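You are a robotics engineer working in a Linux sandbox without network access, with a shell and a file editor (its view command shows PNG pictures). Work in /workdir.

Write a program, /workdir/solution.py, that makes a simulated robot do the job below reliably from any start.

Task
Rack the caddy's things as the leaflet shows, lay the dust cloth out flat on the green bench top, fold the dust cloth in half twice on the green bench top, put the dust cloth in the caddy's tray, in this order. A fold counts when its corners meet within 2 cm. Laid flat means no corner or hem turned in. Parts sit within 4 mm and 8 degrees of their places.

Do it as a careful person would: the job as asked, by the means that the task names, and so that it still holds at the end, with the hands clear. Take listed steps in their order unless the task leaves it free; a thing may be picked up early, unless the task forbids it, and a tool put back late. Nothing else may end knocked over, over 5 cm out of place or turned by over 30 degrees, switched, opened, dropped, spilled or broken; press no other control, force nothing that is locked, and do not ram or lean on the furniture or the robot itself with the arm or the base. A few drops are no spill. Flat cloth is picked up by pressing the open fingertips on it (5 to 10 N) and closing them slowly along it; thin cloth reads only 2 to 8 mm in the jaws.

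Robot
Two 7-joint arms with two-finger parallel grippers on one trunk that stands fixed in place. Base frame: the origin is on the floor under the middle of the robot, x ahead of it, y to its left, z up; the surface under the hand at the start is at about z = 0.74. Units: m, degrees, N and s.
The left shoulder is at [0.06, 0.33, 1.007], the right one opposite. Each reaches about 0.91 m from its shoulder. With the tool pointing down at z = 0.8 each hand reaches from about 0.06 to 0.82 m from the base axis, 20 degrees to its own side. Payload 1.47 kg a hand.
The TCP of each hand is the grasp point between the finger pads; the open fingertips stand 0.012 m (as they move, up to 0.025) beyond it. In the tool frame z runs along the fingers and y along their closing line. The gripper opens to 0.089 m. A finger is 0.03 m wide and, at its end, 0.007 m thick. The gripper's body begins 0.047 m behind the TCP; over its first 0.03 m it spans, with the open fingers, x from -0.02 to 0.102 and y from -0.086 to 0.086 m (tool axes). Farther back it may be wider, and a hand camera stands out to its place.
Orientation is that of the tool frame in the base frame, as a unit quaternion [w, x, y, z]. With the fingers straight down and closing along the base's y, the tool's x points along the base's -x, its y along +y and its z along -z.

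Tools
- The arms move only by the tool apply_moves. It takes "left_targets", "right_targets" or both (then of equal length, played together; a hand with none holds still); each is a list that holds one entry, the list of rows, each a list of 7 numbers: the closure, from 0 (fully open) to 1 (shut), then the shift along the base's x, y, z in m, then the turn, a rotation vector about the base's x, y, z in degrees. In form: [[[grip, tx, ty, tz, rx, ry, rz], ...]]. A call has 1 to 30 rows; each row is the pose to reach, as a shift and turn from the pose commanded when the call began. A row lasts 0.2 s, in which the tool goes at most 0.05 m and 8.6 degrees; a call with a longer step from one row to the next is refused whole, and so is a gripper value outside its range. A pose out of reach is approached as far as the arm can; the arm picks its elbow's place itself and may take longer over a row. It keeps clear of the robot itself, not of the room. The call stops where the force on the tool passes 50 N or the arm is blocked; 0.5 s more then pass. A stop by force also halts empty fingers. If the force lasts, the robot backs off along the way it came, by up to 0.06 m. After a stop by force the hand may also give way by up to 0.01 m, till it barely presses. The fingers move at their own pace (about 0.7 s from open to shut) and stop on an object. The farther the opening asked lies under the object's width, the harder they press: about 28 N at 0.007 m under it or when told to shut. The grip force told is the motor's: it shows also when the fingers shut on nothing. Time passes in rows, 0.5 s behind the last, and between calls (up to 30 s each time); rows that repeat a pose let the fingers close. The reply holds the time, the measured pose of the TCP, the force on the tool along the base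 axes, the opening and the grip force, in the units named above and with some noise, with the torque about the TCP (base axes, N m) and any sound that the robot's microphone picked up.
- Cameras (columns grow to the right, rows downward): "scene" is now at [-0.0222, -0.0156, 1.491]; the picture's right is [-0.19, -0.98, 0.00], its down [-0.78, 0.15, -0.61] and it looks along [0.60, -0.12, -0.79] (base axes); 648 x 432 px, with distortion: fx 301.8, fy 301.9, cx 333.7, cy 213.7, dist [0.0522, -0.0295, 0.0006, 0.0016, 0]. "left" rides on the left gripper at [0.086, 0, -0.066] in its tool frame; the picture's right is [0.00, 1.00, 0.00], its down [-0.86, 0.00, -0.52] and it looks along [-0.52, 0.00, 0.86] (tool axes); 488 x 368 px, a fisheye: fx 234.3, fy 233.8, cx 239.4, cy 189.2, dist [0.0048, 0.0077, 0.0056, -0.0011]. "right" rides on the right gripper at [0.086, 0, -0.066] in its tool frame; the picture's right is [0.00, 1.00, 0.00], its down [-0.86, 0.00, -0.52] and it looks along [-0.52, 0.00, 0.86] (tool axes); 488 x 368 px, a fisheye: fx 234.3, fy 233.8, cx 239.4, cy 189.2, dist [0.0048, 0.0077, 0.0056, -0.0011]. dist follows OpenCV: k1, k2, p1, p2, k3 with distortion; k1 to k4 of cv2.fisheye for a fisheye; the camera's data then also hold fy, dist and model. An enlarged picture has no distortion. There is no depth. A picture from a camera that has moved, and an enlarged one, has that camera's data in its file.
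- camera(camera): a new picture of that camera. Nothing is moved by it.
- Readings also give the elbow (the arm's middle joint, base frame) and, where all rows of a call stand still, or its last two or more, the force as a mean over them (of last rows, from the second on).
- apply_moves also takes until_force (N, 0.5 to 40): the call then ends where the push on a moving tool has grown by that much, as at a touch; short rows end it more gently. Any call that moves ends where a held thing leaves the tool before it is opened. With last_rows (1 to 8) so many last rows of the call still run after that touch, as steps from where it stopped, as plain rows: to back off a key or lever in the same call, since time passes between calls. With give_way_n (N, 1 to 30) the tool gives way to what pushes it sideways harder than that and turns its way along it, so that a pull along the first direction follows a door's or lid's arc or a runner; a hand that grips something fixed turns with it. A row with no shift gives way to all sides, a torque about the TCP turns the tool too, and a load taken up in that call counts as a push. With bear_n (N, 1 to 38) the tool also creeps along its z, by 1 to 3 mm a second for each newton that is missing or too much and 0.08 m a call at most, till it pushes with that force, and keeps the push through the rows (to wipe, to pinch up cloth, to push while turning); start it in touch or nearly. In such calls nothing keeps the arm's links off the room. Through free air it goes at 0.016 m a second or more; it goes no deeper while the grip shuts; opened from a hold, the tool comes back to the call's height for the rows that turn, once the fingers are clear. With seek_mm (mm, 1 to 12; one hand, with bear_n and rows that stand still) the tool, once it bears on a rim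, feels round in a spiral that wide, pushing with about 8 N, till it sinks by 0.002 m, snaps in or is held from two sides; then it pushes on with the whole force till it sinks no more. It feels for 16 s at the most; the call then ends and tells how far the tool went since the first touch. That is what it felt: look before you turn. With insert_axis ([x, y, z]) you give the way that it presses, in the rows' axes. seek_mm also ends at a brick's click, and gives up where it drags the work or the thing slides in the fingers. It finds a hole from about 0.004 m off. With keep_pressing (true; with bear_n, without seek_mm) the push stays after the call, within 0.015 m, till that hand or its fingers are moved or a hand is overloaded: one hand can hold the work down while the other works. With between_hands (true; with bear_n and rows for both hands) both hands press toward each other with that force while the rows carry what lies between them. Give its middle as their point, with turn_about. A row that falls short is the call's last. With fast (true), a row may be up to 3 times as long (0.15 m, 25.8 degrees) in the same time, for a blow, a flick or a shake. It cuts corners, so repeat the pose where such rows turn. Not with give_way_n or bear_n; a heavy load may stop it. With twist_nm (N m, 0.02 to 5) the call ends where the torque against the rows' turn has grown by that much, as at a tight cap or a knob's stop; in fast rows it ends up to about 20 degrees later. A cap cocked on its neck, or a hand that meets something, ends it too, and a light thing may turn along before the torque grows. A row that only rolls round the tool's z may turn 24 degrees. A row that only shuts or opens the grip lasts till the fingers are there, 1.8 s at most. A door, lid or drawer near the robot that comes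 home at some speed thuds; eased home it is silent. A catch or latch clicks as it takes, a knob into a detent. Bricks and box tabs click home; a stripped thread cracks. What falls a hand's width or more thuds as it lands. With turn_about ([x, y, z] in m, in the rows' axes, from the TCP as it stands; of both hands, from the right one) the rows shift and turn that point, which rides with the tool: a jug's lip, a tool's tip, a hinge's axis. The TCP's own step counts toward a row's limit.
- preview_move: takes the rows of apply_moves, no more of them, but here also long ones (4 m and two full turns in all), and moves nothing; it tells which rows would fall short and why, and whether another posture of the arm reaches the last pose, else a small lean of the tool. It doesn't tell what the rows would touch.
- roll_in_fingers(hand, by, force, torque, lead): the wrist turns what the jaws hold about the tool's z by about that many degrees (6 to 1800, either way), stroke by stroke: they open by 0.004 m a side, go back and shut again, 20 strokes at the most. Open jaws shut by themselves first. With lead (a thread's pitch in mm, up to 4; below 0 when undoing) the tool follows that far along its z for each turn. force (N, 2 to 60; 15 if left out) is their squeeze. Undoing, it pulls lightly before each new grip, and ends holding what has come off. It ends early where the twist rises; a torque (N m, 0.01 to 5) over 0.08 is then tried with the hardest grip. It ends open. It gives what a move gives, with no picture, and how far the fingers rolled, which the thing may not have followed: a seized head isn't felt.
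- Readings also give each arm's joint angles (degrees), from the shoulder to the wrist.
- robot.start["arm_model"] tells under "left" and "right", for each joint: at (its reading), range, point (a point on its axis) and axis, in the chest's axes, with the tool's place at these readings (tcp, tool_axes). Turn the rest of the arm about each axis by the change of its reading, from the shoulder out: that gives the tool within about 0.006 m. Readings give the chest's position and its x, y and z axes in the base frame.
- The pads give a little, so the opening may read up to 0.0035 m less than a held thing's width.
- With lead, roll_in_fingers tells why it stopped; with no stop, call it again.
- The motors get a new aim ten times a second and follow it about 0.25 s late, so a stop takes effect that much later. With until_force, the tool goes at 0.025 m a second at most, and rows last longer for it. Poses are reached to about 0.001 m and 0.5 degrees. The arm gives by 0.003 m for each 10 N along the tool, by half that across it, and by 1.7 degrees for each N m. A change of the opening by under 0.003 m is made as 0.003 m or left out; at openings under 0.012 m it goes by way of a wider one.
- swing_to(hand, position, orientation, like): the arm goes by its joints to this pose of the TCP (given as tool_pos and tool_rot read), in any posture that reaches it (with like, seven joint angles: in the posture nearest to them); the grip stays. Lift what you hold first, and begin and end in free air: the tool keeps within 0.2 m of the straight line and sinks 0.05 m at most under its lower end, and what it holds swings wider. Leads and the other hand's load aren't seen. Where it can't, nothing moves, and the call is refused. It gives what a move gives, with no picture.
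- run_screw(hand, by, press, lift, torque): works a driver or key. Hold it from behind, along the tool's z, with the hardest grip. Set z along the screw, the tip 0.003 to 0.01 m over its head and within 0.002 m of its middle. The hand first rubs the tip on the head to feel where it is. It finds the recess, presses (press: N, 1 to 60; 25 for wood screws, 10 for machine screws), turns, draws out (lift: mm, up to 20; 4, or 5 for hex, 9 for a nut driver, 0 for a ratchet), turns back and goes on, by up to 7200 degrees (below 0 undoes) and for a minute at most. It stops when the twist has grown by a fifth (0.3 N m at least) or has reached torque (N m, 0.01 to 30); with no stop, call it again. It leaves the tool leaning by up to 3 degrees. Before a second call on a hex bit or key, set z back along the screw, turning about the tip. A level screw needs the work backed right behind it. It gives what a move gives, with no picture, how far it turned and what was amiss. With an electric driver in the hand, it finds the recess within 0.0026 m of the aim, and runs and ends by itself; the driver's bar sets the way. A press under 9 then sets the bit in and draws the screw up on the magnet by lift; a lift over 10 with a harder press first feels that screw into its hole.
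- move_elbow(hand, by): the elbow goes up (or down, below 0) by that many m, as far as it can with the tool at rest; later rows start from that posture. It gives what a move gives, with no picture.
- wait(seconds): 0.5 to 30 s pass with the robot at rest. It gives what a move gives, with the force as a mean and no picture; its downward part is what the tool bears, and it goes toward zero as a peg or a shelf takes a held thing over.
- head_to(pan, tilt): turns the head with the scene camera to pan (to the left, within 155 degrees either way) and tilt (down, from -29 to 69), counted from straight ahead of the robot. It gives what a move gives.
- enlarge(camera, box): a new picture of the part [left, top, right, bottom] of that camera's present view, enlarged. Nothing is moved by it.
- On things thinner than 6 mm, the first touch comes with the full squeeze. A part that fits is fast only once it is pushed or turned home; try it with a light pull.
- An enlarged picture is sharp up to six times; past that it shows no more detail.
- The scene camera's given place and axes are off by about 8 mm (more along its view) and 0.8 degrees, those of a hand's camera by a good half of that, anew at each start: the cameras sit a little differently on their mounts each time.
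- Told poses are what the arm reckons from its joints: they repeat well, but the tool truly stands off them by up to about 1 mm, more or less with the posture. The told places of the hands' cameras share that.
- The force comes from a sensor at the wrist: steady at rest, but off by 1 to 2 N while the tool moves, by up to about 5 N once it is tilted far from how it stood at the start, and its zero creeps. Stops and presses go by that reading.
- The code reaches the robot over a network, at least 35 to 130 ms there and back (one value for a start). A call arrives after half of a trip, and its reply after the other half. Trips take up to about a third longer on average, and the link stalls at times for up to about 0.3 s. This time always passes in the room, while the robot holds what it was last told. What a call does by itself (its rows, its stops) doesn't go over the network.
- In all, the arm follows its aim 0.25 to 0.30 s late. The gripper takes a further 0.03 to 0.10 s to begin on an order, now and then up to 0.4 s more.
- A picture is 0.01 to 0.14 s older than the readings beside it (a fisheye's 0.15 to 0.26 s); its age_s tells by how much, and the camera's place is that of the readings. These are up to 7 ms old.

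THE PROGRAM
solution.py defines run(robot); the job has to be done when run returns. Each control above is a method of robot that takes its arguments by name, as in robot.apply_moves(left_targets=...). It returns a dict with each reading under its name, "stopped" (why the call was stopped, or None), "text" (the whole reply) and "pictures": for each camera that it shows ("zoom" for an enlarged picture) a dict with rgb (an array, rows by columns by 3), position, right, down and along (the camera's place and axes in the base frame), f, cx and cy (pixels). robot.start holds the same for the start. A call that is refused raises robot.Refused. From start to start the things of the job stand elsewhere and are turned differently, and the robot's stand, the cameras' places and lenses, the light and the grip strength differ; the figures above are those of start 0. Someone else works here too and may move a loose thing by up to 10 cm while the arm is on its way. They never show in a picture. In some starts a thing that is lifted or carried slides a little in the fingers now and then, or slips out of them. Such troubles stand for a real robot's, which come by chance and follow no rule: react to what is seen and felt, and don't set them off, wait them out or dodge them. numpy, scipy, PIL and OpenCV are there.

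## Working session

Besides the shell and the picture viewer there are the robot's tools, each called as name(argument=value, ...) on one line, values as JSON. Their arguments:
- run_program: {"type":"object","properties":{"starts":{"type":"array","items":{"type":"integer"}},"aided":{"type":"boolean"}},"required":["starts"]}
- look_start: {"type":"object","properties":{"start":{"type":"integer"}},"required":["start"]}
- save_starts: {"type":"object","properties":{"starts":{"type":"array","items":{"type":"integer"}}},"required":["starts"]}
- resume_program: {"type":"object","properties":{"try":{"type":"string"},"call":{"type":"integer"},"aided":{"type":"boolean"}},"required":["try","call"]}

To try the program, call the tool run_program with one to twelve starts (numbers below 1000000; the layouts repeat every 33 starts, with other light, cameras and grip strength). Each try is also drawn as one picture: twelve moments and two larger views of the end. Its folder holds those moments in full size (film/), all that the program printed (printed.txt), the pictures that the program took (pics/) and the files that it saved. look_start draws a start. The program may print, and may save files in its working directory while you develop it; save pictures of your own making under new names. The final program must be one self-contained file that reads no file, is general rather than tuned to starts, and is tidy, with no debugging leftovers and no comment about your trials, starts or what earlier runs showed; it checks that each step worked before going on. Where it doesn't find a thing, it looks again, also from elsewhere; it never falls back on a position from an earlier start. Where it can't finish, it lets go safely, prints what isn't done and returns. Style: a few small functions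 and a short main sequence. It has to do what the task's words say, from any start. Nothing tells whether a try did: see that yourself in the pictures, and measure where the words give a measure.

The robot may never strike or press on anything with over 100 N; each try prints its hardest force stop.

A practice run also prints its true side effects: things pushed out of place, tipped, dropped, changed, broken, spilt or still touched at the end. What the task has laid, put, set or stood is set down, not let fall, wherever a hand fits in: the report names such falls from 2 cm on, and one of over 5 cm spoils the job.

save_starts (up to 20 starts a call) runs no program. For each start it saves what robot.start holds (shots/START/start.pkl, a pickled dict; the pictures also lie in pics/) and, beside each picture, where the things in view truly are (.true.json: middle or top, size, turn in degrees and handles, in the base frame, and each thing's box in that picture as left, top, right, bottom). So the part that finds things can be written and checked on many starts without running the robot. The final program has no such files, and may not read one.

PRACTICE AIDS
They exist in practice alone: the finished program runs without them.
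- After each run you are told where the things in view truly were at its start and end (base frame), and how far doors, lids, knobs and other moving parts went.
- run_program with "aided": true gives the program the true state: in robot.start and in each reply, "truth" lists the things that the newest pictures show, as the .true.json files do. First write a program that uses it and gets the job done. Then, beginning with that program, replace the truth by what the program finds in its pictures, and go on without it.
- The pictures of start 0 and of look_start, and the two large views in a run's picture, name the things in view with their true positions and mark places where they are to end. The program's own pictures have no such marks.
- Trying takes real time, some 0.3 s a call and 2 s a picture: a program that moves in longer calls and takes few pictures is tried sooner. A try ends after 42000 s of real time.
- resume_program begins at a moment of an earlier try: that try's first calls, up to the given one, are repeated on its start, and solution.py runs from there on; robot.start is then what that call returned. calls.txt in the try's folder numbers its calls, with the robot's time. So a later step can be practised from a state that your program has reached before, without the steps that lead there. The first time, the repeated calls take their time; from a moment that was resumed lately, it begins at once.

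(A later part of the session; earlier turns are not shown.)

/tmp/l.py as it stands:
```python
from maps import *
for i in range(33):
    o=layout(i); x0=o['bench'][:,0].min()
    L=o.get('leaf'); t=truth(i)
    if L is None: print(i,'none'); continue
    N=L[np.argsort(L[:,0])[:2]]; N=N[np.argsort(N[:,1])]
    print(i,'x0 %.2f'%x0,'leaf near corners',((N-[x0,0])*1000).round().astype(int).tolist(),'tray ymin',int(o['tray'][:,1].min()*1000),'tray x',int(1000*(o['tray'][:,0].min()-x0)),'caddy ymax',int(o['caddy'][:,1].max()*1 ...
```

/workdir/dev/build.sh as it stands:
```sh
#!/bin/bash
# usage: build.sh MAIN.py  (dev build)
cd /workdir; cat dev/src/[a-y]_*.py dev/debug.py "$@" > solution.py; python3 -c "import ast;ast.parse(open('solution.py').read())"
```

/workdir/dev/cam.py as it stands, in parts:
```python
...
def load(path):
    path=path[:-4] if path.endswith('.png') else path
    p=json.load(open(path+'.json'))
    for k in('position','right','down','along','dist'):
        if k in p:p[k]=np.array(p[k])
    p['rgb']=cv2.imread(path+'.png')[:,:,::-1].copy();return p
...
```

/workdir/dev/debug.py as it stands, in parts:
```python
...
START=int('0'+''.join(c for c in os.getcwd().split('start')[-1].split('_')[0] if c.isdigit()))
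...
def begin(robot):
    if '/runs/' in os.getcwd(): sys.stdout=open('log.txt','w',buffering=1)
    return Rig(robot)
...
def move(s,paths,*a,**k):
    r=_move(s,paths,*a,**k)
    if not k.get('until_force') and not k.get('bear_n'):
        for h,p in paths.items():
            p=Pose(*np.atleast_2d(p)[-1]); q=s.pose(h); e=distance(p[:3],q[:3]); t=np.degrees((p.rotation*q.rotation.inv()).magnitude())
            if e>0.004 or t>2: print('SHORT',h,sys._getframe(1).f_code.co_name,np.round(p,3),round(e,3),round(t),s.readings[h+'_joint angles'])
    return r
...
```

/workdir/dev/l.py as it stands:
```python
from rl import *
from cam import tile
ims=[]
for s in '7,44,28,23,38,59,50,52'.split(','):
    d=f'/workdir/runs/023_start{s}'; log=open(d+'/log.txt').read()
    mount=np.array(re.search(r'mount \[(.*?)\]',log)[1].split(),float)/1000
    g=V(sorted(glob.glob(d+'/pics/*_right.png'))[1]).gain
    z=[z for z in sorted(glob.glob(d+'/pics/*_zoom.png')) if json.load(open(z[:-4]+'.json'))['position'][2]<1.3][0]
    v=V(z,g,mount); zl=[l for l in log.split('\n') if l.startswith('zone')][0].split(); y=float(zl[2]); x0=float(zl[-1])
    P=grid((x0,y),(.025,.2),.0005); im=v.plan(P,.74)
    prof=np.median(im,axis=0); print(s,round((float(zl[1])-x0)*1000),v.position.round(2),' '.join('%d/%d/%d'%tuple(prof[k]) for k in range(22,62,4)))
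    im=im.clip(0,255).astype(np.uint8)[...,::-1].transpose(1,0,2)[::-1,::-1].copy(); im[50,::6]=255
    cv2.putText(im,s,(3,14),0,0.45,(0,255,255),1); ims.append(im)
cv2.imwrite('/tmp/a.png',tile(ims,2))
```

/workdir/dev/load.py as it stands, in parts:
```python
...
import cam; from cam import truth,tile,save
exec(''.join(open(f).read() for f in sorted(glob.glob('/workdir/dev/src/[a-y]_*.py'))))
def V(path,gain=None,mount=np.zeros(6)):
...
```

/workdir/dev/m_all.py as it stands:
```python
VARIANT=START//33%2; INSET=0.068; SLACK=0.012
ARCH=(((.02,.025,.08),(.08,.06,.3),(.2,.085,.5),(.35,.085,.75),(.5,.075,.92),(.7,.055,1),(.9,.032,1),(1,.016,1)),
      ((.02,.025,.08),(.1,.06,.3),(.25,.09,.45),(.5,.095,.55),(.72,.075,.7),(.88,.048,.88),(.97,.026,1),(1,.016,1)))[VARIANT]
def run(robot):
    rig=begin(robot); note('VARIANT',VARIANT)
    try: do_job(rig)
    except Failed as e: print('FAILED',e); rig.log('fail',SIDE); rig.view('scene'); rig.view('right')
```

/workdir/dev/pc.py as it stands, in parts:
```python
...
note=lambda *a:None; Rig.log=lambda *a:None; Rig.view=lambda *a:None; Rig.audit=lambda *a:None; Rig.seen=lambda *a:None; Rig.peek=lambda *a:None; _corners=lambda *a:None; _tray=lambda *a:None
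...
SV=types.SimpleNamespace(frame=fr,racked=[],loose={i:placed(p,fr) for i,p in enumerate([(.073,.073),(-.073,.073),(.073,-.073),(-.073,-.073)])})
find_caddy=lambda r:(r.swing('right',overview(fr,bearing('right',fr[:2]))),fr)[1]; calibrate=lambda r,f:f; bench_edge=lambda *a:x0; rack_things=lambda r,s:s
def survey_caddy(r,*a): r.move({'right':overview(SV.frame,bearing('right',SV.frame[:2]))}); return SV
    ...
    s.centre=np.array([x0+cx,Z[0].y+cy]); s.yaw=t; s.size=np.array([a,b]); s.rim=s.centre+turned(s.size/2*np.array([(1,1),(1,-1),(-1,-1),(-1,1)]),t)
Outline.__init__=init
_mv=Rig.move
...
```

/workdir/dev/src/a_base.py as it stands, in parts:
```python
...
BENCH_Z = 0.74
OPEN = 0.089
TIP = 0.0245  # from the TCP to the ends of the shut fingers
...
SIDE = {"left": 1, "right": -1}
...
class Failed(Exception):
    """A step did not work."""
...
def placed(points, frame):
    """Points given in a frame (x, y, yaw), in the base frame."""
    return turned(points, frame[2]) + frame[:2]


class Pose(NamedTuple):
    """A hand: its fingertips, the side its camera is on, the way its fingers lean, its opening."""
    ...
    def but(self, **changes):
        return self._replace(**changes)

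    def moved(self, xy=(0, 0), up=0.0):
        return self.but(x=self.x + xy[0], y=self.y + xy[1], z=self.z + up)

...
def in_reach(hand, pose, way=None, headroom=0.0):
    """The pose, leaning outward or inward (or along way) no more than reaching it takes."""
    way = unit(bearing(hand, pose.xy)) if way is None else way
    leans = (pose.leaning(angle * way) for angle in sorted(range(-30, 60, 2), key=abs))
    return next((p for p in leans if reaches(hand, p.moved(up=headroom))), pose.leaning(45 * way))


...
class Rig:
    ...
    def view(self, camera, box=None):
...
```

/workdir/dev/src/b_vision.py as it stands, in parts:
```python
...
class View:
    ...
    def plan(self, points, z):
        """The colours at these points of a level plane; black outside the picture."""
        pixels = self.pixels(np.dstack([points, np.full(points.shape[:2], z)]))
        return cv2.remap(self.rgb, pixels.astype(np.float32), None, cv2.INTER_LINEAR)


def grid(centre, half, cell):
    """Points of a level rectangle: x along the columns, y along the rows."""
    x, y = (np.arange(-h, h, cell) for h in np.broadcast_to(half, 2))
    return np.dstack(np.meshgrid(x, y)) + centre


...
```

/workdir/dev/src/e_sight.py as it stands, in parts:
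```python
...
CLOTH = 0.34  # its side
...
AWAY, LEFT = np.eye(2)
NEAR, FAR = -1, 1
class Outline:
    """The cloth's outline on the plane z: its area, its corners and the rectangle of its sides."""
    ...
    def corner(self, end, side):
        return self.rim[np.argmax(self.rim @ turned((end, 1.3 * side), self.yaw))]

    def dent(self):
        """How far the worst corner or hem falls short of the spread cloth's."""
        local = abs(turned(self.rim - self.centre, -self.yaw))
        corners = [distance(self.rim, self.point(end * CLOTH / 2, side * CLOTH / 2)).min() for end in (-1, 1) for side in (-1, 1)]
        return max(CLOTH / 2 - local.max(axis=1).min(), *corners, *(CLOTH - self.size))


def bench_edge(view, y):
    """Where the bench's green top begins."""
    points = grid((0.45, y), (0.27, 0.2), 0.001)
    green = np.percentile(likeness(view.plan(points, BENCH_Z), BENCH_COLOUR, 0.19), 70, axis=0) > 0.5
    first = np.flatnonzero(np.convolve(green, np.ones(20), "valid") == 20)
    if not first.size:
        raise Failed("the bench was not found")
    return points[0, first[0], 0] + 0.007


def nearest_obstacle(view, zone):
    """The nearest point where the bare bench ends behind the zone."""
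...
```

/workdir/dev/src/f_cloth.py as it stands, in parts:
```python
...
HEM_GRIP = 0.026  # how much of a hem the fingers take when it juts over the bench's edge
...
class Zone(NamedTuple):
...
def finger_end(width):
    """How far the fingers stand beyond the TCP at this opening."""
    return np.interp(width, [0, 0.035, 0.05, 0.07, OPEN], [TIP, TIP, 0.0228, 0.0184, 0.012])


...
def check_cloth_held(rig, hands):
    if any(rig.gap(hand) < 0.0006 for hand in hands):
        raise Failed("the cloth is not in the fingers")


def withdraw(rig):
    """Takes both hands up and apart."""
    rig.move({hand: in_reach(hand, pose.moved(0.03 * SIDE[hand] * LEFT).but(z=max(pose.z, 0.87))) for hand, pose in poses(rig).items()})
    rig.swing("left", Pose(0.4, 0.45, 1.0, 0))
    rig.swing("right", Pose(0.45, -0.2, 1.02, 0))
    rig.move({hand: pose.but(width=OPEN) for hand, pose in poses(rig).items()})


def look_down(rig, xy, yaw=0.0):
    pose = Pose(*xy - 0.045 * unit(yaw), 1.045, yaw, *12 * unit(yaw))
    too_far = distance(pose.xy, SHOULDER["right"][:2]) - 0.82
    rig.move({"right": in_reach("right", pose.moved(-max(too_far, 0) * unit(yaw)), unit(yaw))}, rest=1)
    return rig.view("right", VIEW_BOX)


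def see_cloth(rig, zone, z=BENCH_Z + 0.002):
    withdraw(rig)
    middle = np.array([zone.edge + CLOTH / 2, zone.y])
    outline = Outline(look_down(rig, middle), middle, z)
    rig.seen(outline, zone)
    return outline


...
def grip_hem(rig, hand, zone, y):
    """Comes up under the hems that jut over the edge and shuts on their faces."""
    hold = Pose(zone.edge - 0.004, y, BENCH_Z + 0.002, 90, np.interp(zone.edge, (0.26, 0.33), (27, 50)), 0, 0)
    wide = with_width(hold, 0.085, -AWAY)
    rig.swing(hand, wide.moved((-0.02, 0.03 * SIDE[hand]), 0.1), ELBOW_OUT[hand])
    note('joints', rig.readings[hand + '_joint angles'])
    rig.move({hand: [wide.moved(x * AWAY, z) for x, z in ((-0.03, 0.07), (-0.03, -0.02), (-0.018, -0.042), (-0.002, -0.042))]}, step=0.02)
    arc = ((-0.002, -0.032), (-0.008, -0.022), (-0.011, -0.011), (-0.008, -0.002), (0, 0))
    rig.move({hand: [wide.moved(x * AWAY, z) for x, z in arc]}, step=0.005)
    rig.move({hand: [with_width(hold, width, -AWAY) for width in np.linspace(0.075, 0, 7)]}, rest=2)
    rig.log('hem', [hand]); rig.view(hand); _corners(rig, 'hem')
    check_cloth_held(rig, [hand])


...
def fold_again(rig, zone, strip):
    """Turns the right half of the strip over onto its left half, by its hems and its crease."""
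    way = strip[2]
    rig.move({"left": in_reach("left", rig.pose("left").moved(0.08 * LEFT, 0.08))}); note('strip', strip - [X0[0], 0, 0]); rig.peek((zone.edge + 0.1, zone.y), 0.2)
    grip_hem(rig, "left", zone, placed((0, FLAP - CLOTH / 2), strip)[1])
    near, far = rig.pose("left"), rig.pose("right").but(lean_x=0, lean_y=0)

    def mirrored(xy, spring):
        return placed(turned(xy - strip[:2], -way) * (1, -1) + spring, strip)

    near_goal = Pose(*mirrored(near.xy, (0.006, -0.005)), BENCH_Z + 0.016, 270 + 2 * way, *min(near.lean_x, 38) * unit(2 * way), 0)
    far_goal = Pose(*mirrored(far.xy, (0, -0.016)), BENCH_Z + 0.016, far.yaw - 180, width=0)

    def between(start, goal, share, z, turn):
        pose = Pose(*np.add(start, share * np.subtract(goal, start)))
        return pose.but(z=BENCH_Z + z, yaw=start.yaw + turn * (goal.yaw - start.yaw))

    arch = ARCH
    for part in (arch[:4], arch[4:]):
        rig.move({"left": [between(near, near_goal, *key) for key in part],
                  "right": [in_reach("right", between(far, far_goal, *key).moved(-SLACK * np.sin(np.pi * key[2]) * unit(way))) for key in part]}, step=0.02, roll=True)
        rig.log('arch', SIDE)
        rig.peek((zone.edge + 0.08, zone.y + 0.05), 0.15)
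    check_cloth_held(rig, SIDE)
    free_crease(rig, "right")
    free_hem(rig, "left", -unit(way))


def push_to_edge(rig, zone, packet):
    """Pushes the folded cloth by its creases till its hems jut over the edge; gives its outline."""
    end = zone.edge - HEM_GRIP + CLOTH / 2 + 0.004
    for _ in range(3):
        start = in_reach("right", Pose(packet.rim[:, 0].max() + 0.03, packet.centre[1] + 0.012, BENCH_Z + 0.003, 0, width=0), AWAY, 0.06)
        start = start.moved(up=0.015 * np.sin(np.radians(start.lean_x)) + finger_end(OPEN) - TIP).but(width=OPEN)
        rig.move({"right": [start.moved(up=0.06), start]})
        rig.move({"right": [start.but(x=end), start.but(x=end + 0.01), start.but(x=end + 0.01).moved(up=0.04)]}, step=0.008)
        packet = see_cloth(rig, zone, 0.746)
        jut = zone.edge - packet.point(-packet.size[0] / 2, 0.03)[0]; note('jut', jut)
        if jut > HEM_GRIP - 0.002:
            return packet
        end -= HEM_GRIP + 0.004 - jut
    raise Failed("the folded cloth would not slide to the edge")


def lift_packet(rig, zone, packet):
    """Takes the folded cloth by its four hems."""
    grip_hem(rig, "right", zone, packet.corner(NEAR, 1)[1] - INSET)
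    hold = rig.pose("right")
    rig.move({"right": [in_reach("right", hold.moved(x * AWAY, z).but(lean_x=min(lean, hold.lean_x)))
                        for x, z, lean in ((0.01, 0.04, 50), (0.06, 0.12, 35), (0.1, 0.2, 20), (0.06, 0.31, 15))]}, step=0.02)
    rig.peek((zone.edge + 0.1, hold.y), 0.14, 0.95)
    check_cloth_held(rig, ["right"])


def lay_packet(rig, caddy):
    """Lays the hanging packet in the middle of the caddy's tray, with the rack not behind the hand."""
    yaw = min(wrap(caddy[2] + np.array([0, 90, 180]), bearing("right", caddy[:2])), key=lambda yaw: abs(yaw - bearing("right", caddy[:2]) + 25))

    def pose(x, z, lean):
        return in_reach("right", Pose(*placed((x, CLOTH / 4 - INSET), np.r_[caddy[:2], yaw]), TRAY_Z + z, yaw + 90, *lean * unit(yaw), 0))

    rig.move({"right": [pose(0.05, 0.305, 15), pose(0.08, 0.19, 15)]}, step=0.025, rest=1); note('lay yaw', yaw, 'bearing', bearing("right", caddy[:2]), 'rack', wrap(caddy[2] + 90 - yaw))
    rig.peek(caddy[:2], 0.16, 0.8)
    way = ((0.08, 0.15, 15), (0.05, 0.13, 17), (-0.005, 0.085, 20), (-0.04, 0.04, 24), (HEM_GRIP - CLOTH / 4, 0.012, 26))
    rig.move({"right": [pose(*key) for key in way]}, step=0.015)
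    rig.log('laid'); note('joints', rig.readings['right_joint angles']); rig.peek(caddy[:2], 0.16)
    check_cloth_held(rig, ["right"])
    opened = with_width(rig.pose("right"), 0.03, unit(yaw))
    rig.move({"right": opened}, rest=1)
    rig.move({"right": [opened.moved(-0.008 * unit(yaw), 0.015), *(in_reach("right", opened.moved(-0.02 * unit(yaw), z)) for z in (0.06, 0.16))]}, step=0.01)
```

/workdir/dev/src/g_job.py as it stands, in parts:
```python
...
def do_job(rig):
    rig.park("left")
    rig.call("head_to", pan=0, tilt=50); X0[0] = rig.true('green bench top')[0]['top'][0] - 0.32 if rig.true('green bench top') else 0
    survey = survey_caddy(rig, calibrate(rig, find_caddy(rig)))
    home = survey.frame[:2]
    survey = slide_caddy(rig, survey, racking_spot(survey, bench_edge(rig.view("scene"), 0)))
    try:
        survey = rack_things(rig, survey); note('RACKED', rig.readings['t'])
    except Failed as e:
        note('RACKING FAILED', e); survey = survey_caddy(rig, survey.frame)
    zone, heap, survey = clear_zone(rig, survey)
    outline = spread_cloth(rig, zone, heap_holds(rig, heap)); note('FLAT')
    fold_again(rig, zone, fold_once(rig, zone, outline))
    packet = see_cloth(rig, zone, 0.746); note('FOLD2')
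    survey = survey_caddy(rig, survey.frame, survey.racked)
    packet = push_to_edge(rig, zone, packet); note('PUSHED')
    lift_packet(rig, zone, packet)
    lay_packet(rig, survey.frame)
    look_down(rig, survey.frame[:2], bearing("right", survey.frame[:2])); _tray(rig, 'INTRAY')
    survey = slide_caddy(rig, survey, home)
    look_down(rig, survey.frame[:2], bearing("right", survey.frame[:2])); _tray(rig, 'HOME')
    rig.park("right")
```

View /tmp/a.png

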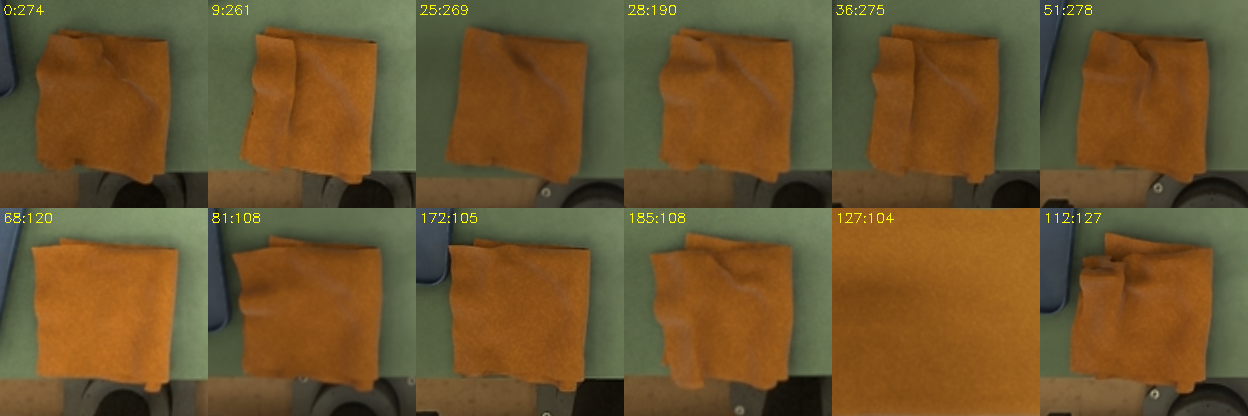

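```bash
cd /workdir; for s in 14 47; do awk '/^strip/{f=1} f&&/^arch/{print;exit} f' runs/023_start$s/log.txt | cut -c1-230; done; ls runs/023_start14/pics | grep left; ls runs/023_start11/pics | grep left;  python3 -c "
import cv2,glob,numpy as np
cv2.imwrite('/tmp/a.png',np.hstack([cv2.imread(sorted(glob.glob(f'/workdir/runs/023_start{s}/pics/*left.png'))[-1]) for s in (14,47,11)]))"
```

```text
strip [-0.0079 -0.04   -7.    ]
  peek true [[14, 131, 1], [12, 121, 3], [-26, -212, -2], [-23, -208, -4]] top 0.769 open 0.51 spread 345
joints [24.2, 25.6, 58.4, 116.3, -58.4, 60.8, -155.3]
SHORT left grip_hem [ 0.291 -0.188  0.751 90.    27.     0.     0.085] 0.004 0 [40.4, 38.5, 38.7, 109.7, -67.8, 53.2, -148.9]
SHORT left grip_hem [ 0.248 -0.188  0.742 90.    27.     0.     0.   ] 0.009 1 [43.8, 38.4, 39.3, 110.3, -67.3, 55.2, -144.5]
hem t=355.2 l:[0.255, -0.1894, 0.7467] [91.0, 27.0, 0.0] F[1.2, 0.8, 4.6] T[-0.01, -0.31, -0.02] w0.0028 g28.2 
  hem true [[10, 121, 1], [9, 111, 2], [-1, -221, 23], [0, -217, 17]] top 0.769 open 0.49 spread 342
arch t=359.6 l:[0.2686, -0.0881, 0.8216] [-146.0, 27.0, -2.0] F[0.9, -0.2, -1.8] T[-0.01, -0.28, -0.03] w0.0028 g28.1 r:[0.3746, -0.1059, 0.8243] [-52.0, -0.0, -0.0] F[-1.0, -0.4, 0.8] T[0.07, 0.13, 0.04] w0.0024 g28.0 
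strip [-0.0059 -0.032  -7.    ]
  peek true [[19, 145, 1], [17, 132, 3], [-28, -199, -4], [-28, -193, -5]] top 0.768 open 0.51 spread 347
joints [22.3, 24.3, 59.2, 118.0, -58.1, 59.5, -155.8]
SHORT left grip_hem [ 0.293 -0.18   0.751 90.    27.     0.     0.085] 0.005 0 [37.2, 38.9, 41.8, 111.1, -69.6, 54.3, -148.0]
SHORT left grip_hem [ 0.25  -0.18   0.742 90.    27.     0.     0.   ] 0.009 1 [40.6, 38.4, 42.3, 112.1, -69.7, 56.0, -143.4]
hem t=393.5 l:[0.2573, -0.1815, 0.7473] [91.0, 27.0, -0.0] F[0.5, -0.2, 4.1] T[0.07, -0.03, 0.03] w0.0032 g28.6 
  hem true [[10, 135, 1], [9, 122, 3], [-2, -208, 26], [-3, -202, 24]] top 0.767 open 0.49 spread 343
arch t=397.4 l:[0.2776, -0.0366, 0.8321] [-179.0, 27.0, -4.0] F[2.5, -0.8, -0.5] T[0.11, -0.09, 0.05] w0.0027 g28.1 r:[0.3776, -0.0562, 0.8344] [-16.0, 0.0, 0.0] F[-2.5, 0.0, 0.0] T[0.05, 0.08, 0.04] w0.0024 g27.8 
000_left.json
000_left.png
235_left.json
235_left.png
000_left.json
000_left.png
249_left.json
249_left.png
```

View /tmp/a.png

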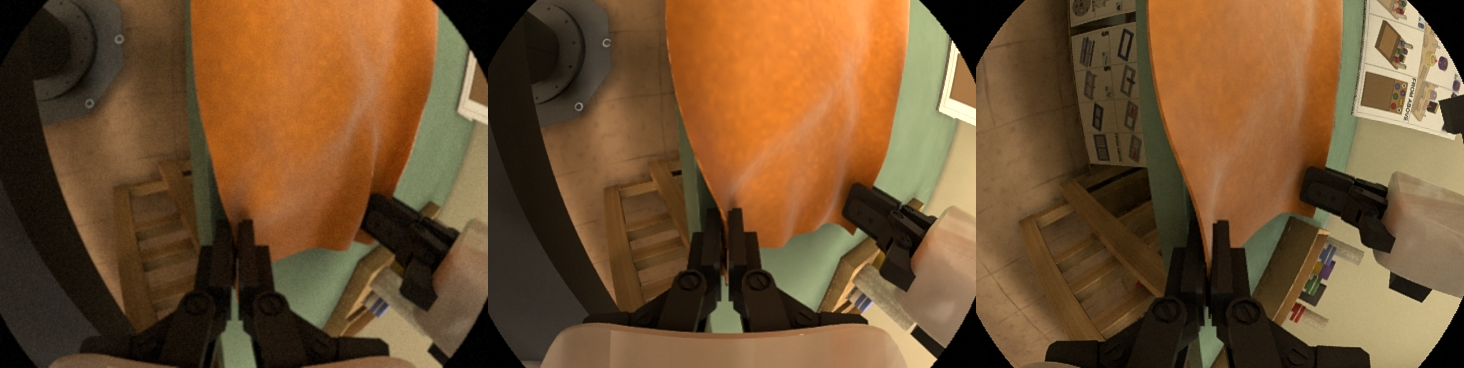

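```bash
cd /workdir; cat > dev/ed.py <<'E'
def sub(f,a,b,n=1):
    f='/workdir/dev/'+(f if '.' in f else {'a':'src/a_base','b':'src/b_vision','c':'src/c_caddy','d':'src/d_rack','e':'src/e_sight','f':'src/f_cloth','g':'src/g_job'}[f]+'.py')
    s=open(f).read(); assert s.count(a)>=1,(f,a); open(f,'w').write(s.replace(a,b,n))
def func(f,name,new):
    import re
    f='/workdir/dev/src/'+{'a':'a_base','b':'b_vision','c':'c_caddy','d':'d_rack','e':'e_sight','f':'f_cloth','g':'g_job'}[f]+'.py'
    s=open(f).read(); m=re.search(r'^def '+name+r'\(.*?(?=^\n\n|\Z)',s,re.S|re.M); assert m,name
    open(f,'w').write(s[:m.start()]+new.lstrip('\n')+s[m.end():])
E
cp dev/src/f_cloth.py dev/f_cloth_023.py; cd dev; python3 - <<'E'
from ed import *
func('e','bench_edge','''
def bench_edge(view, y):
    """Where the bench's green top begins."""
    points = grid((0.45, y), (0.27, 0.2), 0.001)
    rgb = view.plan(points, BENCH_Z)
    green = np.percentile(rgb @ [-1, 2, -1] / (rgb.sum(axis=2) + 1), 60, axis=0) > 0.09
    first = np.flatnonzero(np.convolve(green, np.ones(20), "valid") == 20)
    if not first.size:
        raise Failed("the bench was not found")
    return points[0, first[0], 0] + 0.005
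''')
sub('e','''    def dent(self):''','''    def near_side(self, y):
        return self.rim[(abs(self.rim[:, 1] - y) < 0.01) & (self.rim[:, 0] < self.centre[0]), 0].mean()

    def dent(self):''')
func('f','see_cloth','''
def see_cloth(rig, zone):
    withdraw(rig)
    middle = np.array([zone.edge + CLOTH / 2, zone.y])
    outline = Outline(look_down(rig, middle), middle, BENCH_Z + 0.002)
    rig.seen(outline, zone)
    return outline


def see_packet(rig, zone):
    middle = np.array([zone.edge + 0.05, zone.y + CLOTH / 4])
    outline = Outline(look_down(rig, middle), middle, BENCH_Z + 0.005)
    rig.seen(outline, zone)
    return outline
''')
sub('f','''    hold = Pose(zone.edge - 0.004, y, BENCH_Z + 0.002, 90, np.interp(zone.edge, (0.26, 0.33), (27, 50)), 0, 0)
''','''    cramped = np.interp(zone.edge, (0.26, 0.33), (1, 0))  # by the robot's own table
    hold = Pose(zone.edge - 0.004, y, BENCH_Z + 0.002 + 0.006 * cramped, 90, 50 - 22 * cramped, 0, 0)
''')
sub('f',"(0.006, -0.005)","(0.005, -0.004)")
sub('f',"(0, -0.016)","(0, -0.008)")
sub('f',"arch = ARCH","arch = ((0.02, 0.025, 0.08), (0.1, 0.06, 0.3), (0.25, 0.1, 0.45), (0.5, 0.115, 0.5), (0.75, 0.1, 0.58), (0.9, 0.06, 0.75), (0.97, 0.03, 0.95), (1, 0.016, 1))")
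func('f','push_to_edge','''
def push_to_edge(rig, zone, packet):
    """Pushes the folded cloth by its creases till its corners jut over the edge; gives the y of a hold on them."""
    end = zone.edge - HEM_GRIP + CLOTH / 2 + 0.004
    for _ in range(4):
        start = in_reach("right", Pose(packet.rim[:, 0].max() + 0.03, packet.centre[1] + 0.02, BENCH_Z + 0.002, 0, width=0), AWAY, 0.06)
        start = start.moved(up=0.015 * np.sin(np.radians(start.lean_x)) + finger_end(OPEN) - TIP).but(width=OPEN)
        rig.move({"right": [start.moved(up=0.06), start]})
        rig.move({"right": [start.but(x=end), start.but(x=end + 0.01), start.but(x=end + 0.01).moved(up=0.04)]}, step=0.008)
        packet = see_packet(rig, zone)
        y = packet.corner(NEAR, 1)[1] - INSET
        jut = zone.edge - packet.near_side(y); note('jut', jut)
        if jut > HEM_GRIP - 0.001:
            break
        end -= HEM_GRIP + 0.005 - jut
    if jut < 0.016:
        raise Failed("the folded cloth would not slide to the edge")
    return y
''')
func('f','lift_packet','''
def lift_packet(rig, zone, y):
    """Takes the folded cloth by its four corners."""
    grip_hem(rig, "right", zone, y)
    hold = rig.pose("right")
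    rig.move({"right": [in_reach("right", hold.moved((x, y), z).but(lean_x=min(lean, hold.lean_x))) for x, y, z, lean in
                        ((0.01, 0, 0.04, 50), (0.06, -0.03, 0.13, 35), (0.1, -0.06, 0.23, 20), (0.06, -0.06, 0.35, 15))]}, step=0.02)
    rig.peek((zone.edge + 0.1, hold.y - 0.08), 0.15, 0.98)
    check_cloth_held(rig, ["right"])
''')
sub('f','''    def pose(x, z, lean):
        return in_reach("right", Pose(*placed((x, CLOTH / 4 - INSET)''','''    def pose(x, y, z, lean):
        return in_reach("right", Pose(*placed((x, y + CLOTH / 4 - INSET)''')
sub('f',"[pose(0.05, 0.305, 15), pose(0.08, 0.19, 15)]","[pose(0.05, -0.06, 0.345, 15), pose(0.075, -0.065, 0.22, 15)]")
sub('f',"way = ((0.08, 0.15, 15), (0.05, 0.13, 17), (-0.005, 0.085, 20), (-0.04, 0.04, 24), (HEM_GRIP - CLOTH / 4, 0.012, 26))",
 "way = ((0.075, -0.065, 0.175, 15), (0.045, -0.052, 0.15, 17), (-0.005, -0.03, 0.1, 20), (-0.035, -0.012, 0.045, 25), (-0.052, 0, 0.012, 28))")
sub('g','''    packet = see_cloth(rig, zone, 0.746); note('FOLD2')
    survey = survey_caddy(rig, survey.frame, survey.racked)
    packet = push_to_edge(rig, zone, packet); note('PUSHED')
    lift_packet(rig, zone, packet)
''','''    withdraw(rig)
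    survey = survey_caddy(rig, survey.frame, survey.racked)
    packet = see_packet(rig, zone); note('FOLD2')
    y = push_to_edge(rig, zone, packet); note('PUSHED')
    lift_packet(rig, zone, y)
''')
open('m_all.py','w').write('''VARIANT=START//33%2; INSET=(0.03,0.043)[VARIANT]; SLACK=0.012
def run(robot):
    rig=begin(robot); note('VARIANT',VARIANT)
    try: do_job(rig)
    except Failed as e: print('FAILED',e); rig.log('fail',SIDE); rig.view('scene'); rig.view('right')
''')
sub('pc.py',"Outline.__init__=init","Outline.__init__=init; Outline.near_side=lambda s,y:x0-.03")
open('l.py','w').write('''from rl import *
for run in('021','023'):
  for d in sorted(glob.glob(f'/workdir/runs/{run}_start*')):
    log=open(d+'/log.txt').read()
    mount=np.array(re.search(r'mount \\[(.*?)\\]',log)[1].split(),float)/1000
    g=V(sorted(glob.glob(d+'/pics/*_right.png'))[1]).gain
    z=[z for z in sorted(glob.glob(d+'/pics/*_zoom.png')) if json.load(open(z[:-4]+'.json'))['position'][2]<1.3][0]
    v=V(z,g,mount); zl=[l for l in log.split('\\n') if l.startswith('zone')][0].split(); y=float(zl[2]); x0=float(zl[-1])
    sc=[V(f) for f in sorted(glob.glob(d+'/pics/*_scene.png'))[2:4]]
    print(d[-2:],round((bench_edge(v,y)-x0)*1000),[round((bench_edge(s,0)-x0)*1000) for s in sc],end='; ')
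''')
E
cd ..; dev/build.sh dev/m_all.py; dev/py l.py; seq 0 32 | xargs -P8 -n1 dev/py kcheck.py /workdir/dev/pc.py 2>&1 | grep -v "bad 0\|PRESS\|call 7 \|push_back" | cut -c1-170 | head -40
```

```text
t0 -1 [-11, -11]; 14 -1 [-10, -10]; 25 1 [-11, -11]; 28 -1 [-9, -9]; 36 -1 [-20, -20]; 38 -1 [-4, -4]; 44 -3 [-18, -18]; 51 -1 [-30, -28]; 52 1 [-31, -31]; 59 1 [-12, -11]; t7 -6 [-12, -12]; t9 -1 [-6, -6]; 11 0 [-26, -25]; 13 0 [-17, -16]; 14 -1 [-10, -10]; 23 -2 [-16, -16]; 28 -1 [-9, -9]; 38 -1 [-4, -4]; 44 -4 [-18, -18]; 47 0 [2, 2]; 50 2 [-7, -7]; 52 2 [-31, -31]; 59 2 [-11, -11]; t7 -4 [-11, -11]; ARMS CLOSE call 53 0.13 ['do_job', 'fold_again', 'grip_hem']
ARMS CLOSE call 55 0.122 ['do_job', 'fold_again', 'grip_hem']
UNREACHABLE call 62 left [0.264 0.108 0.798] 0.003 [  8. -26.  55. 179. -11.  -2. -30.]
   in free_hem fold_again 7
14 t 200 calls 84 bad 7
17 t 202 calls 83 bad 2
25 t 201 calls 83 bad 2
29 t 201 calls 83 bad 2
```

```bash
cd /workdir; sed -i 's/first\[0\], 0\] + 0.005$/first[0], 0] + 0.006/' dev/src/e_sight.py; dev/build.sh dev/m_all.py
```

```text
(no output)
```

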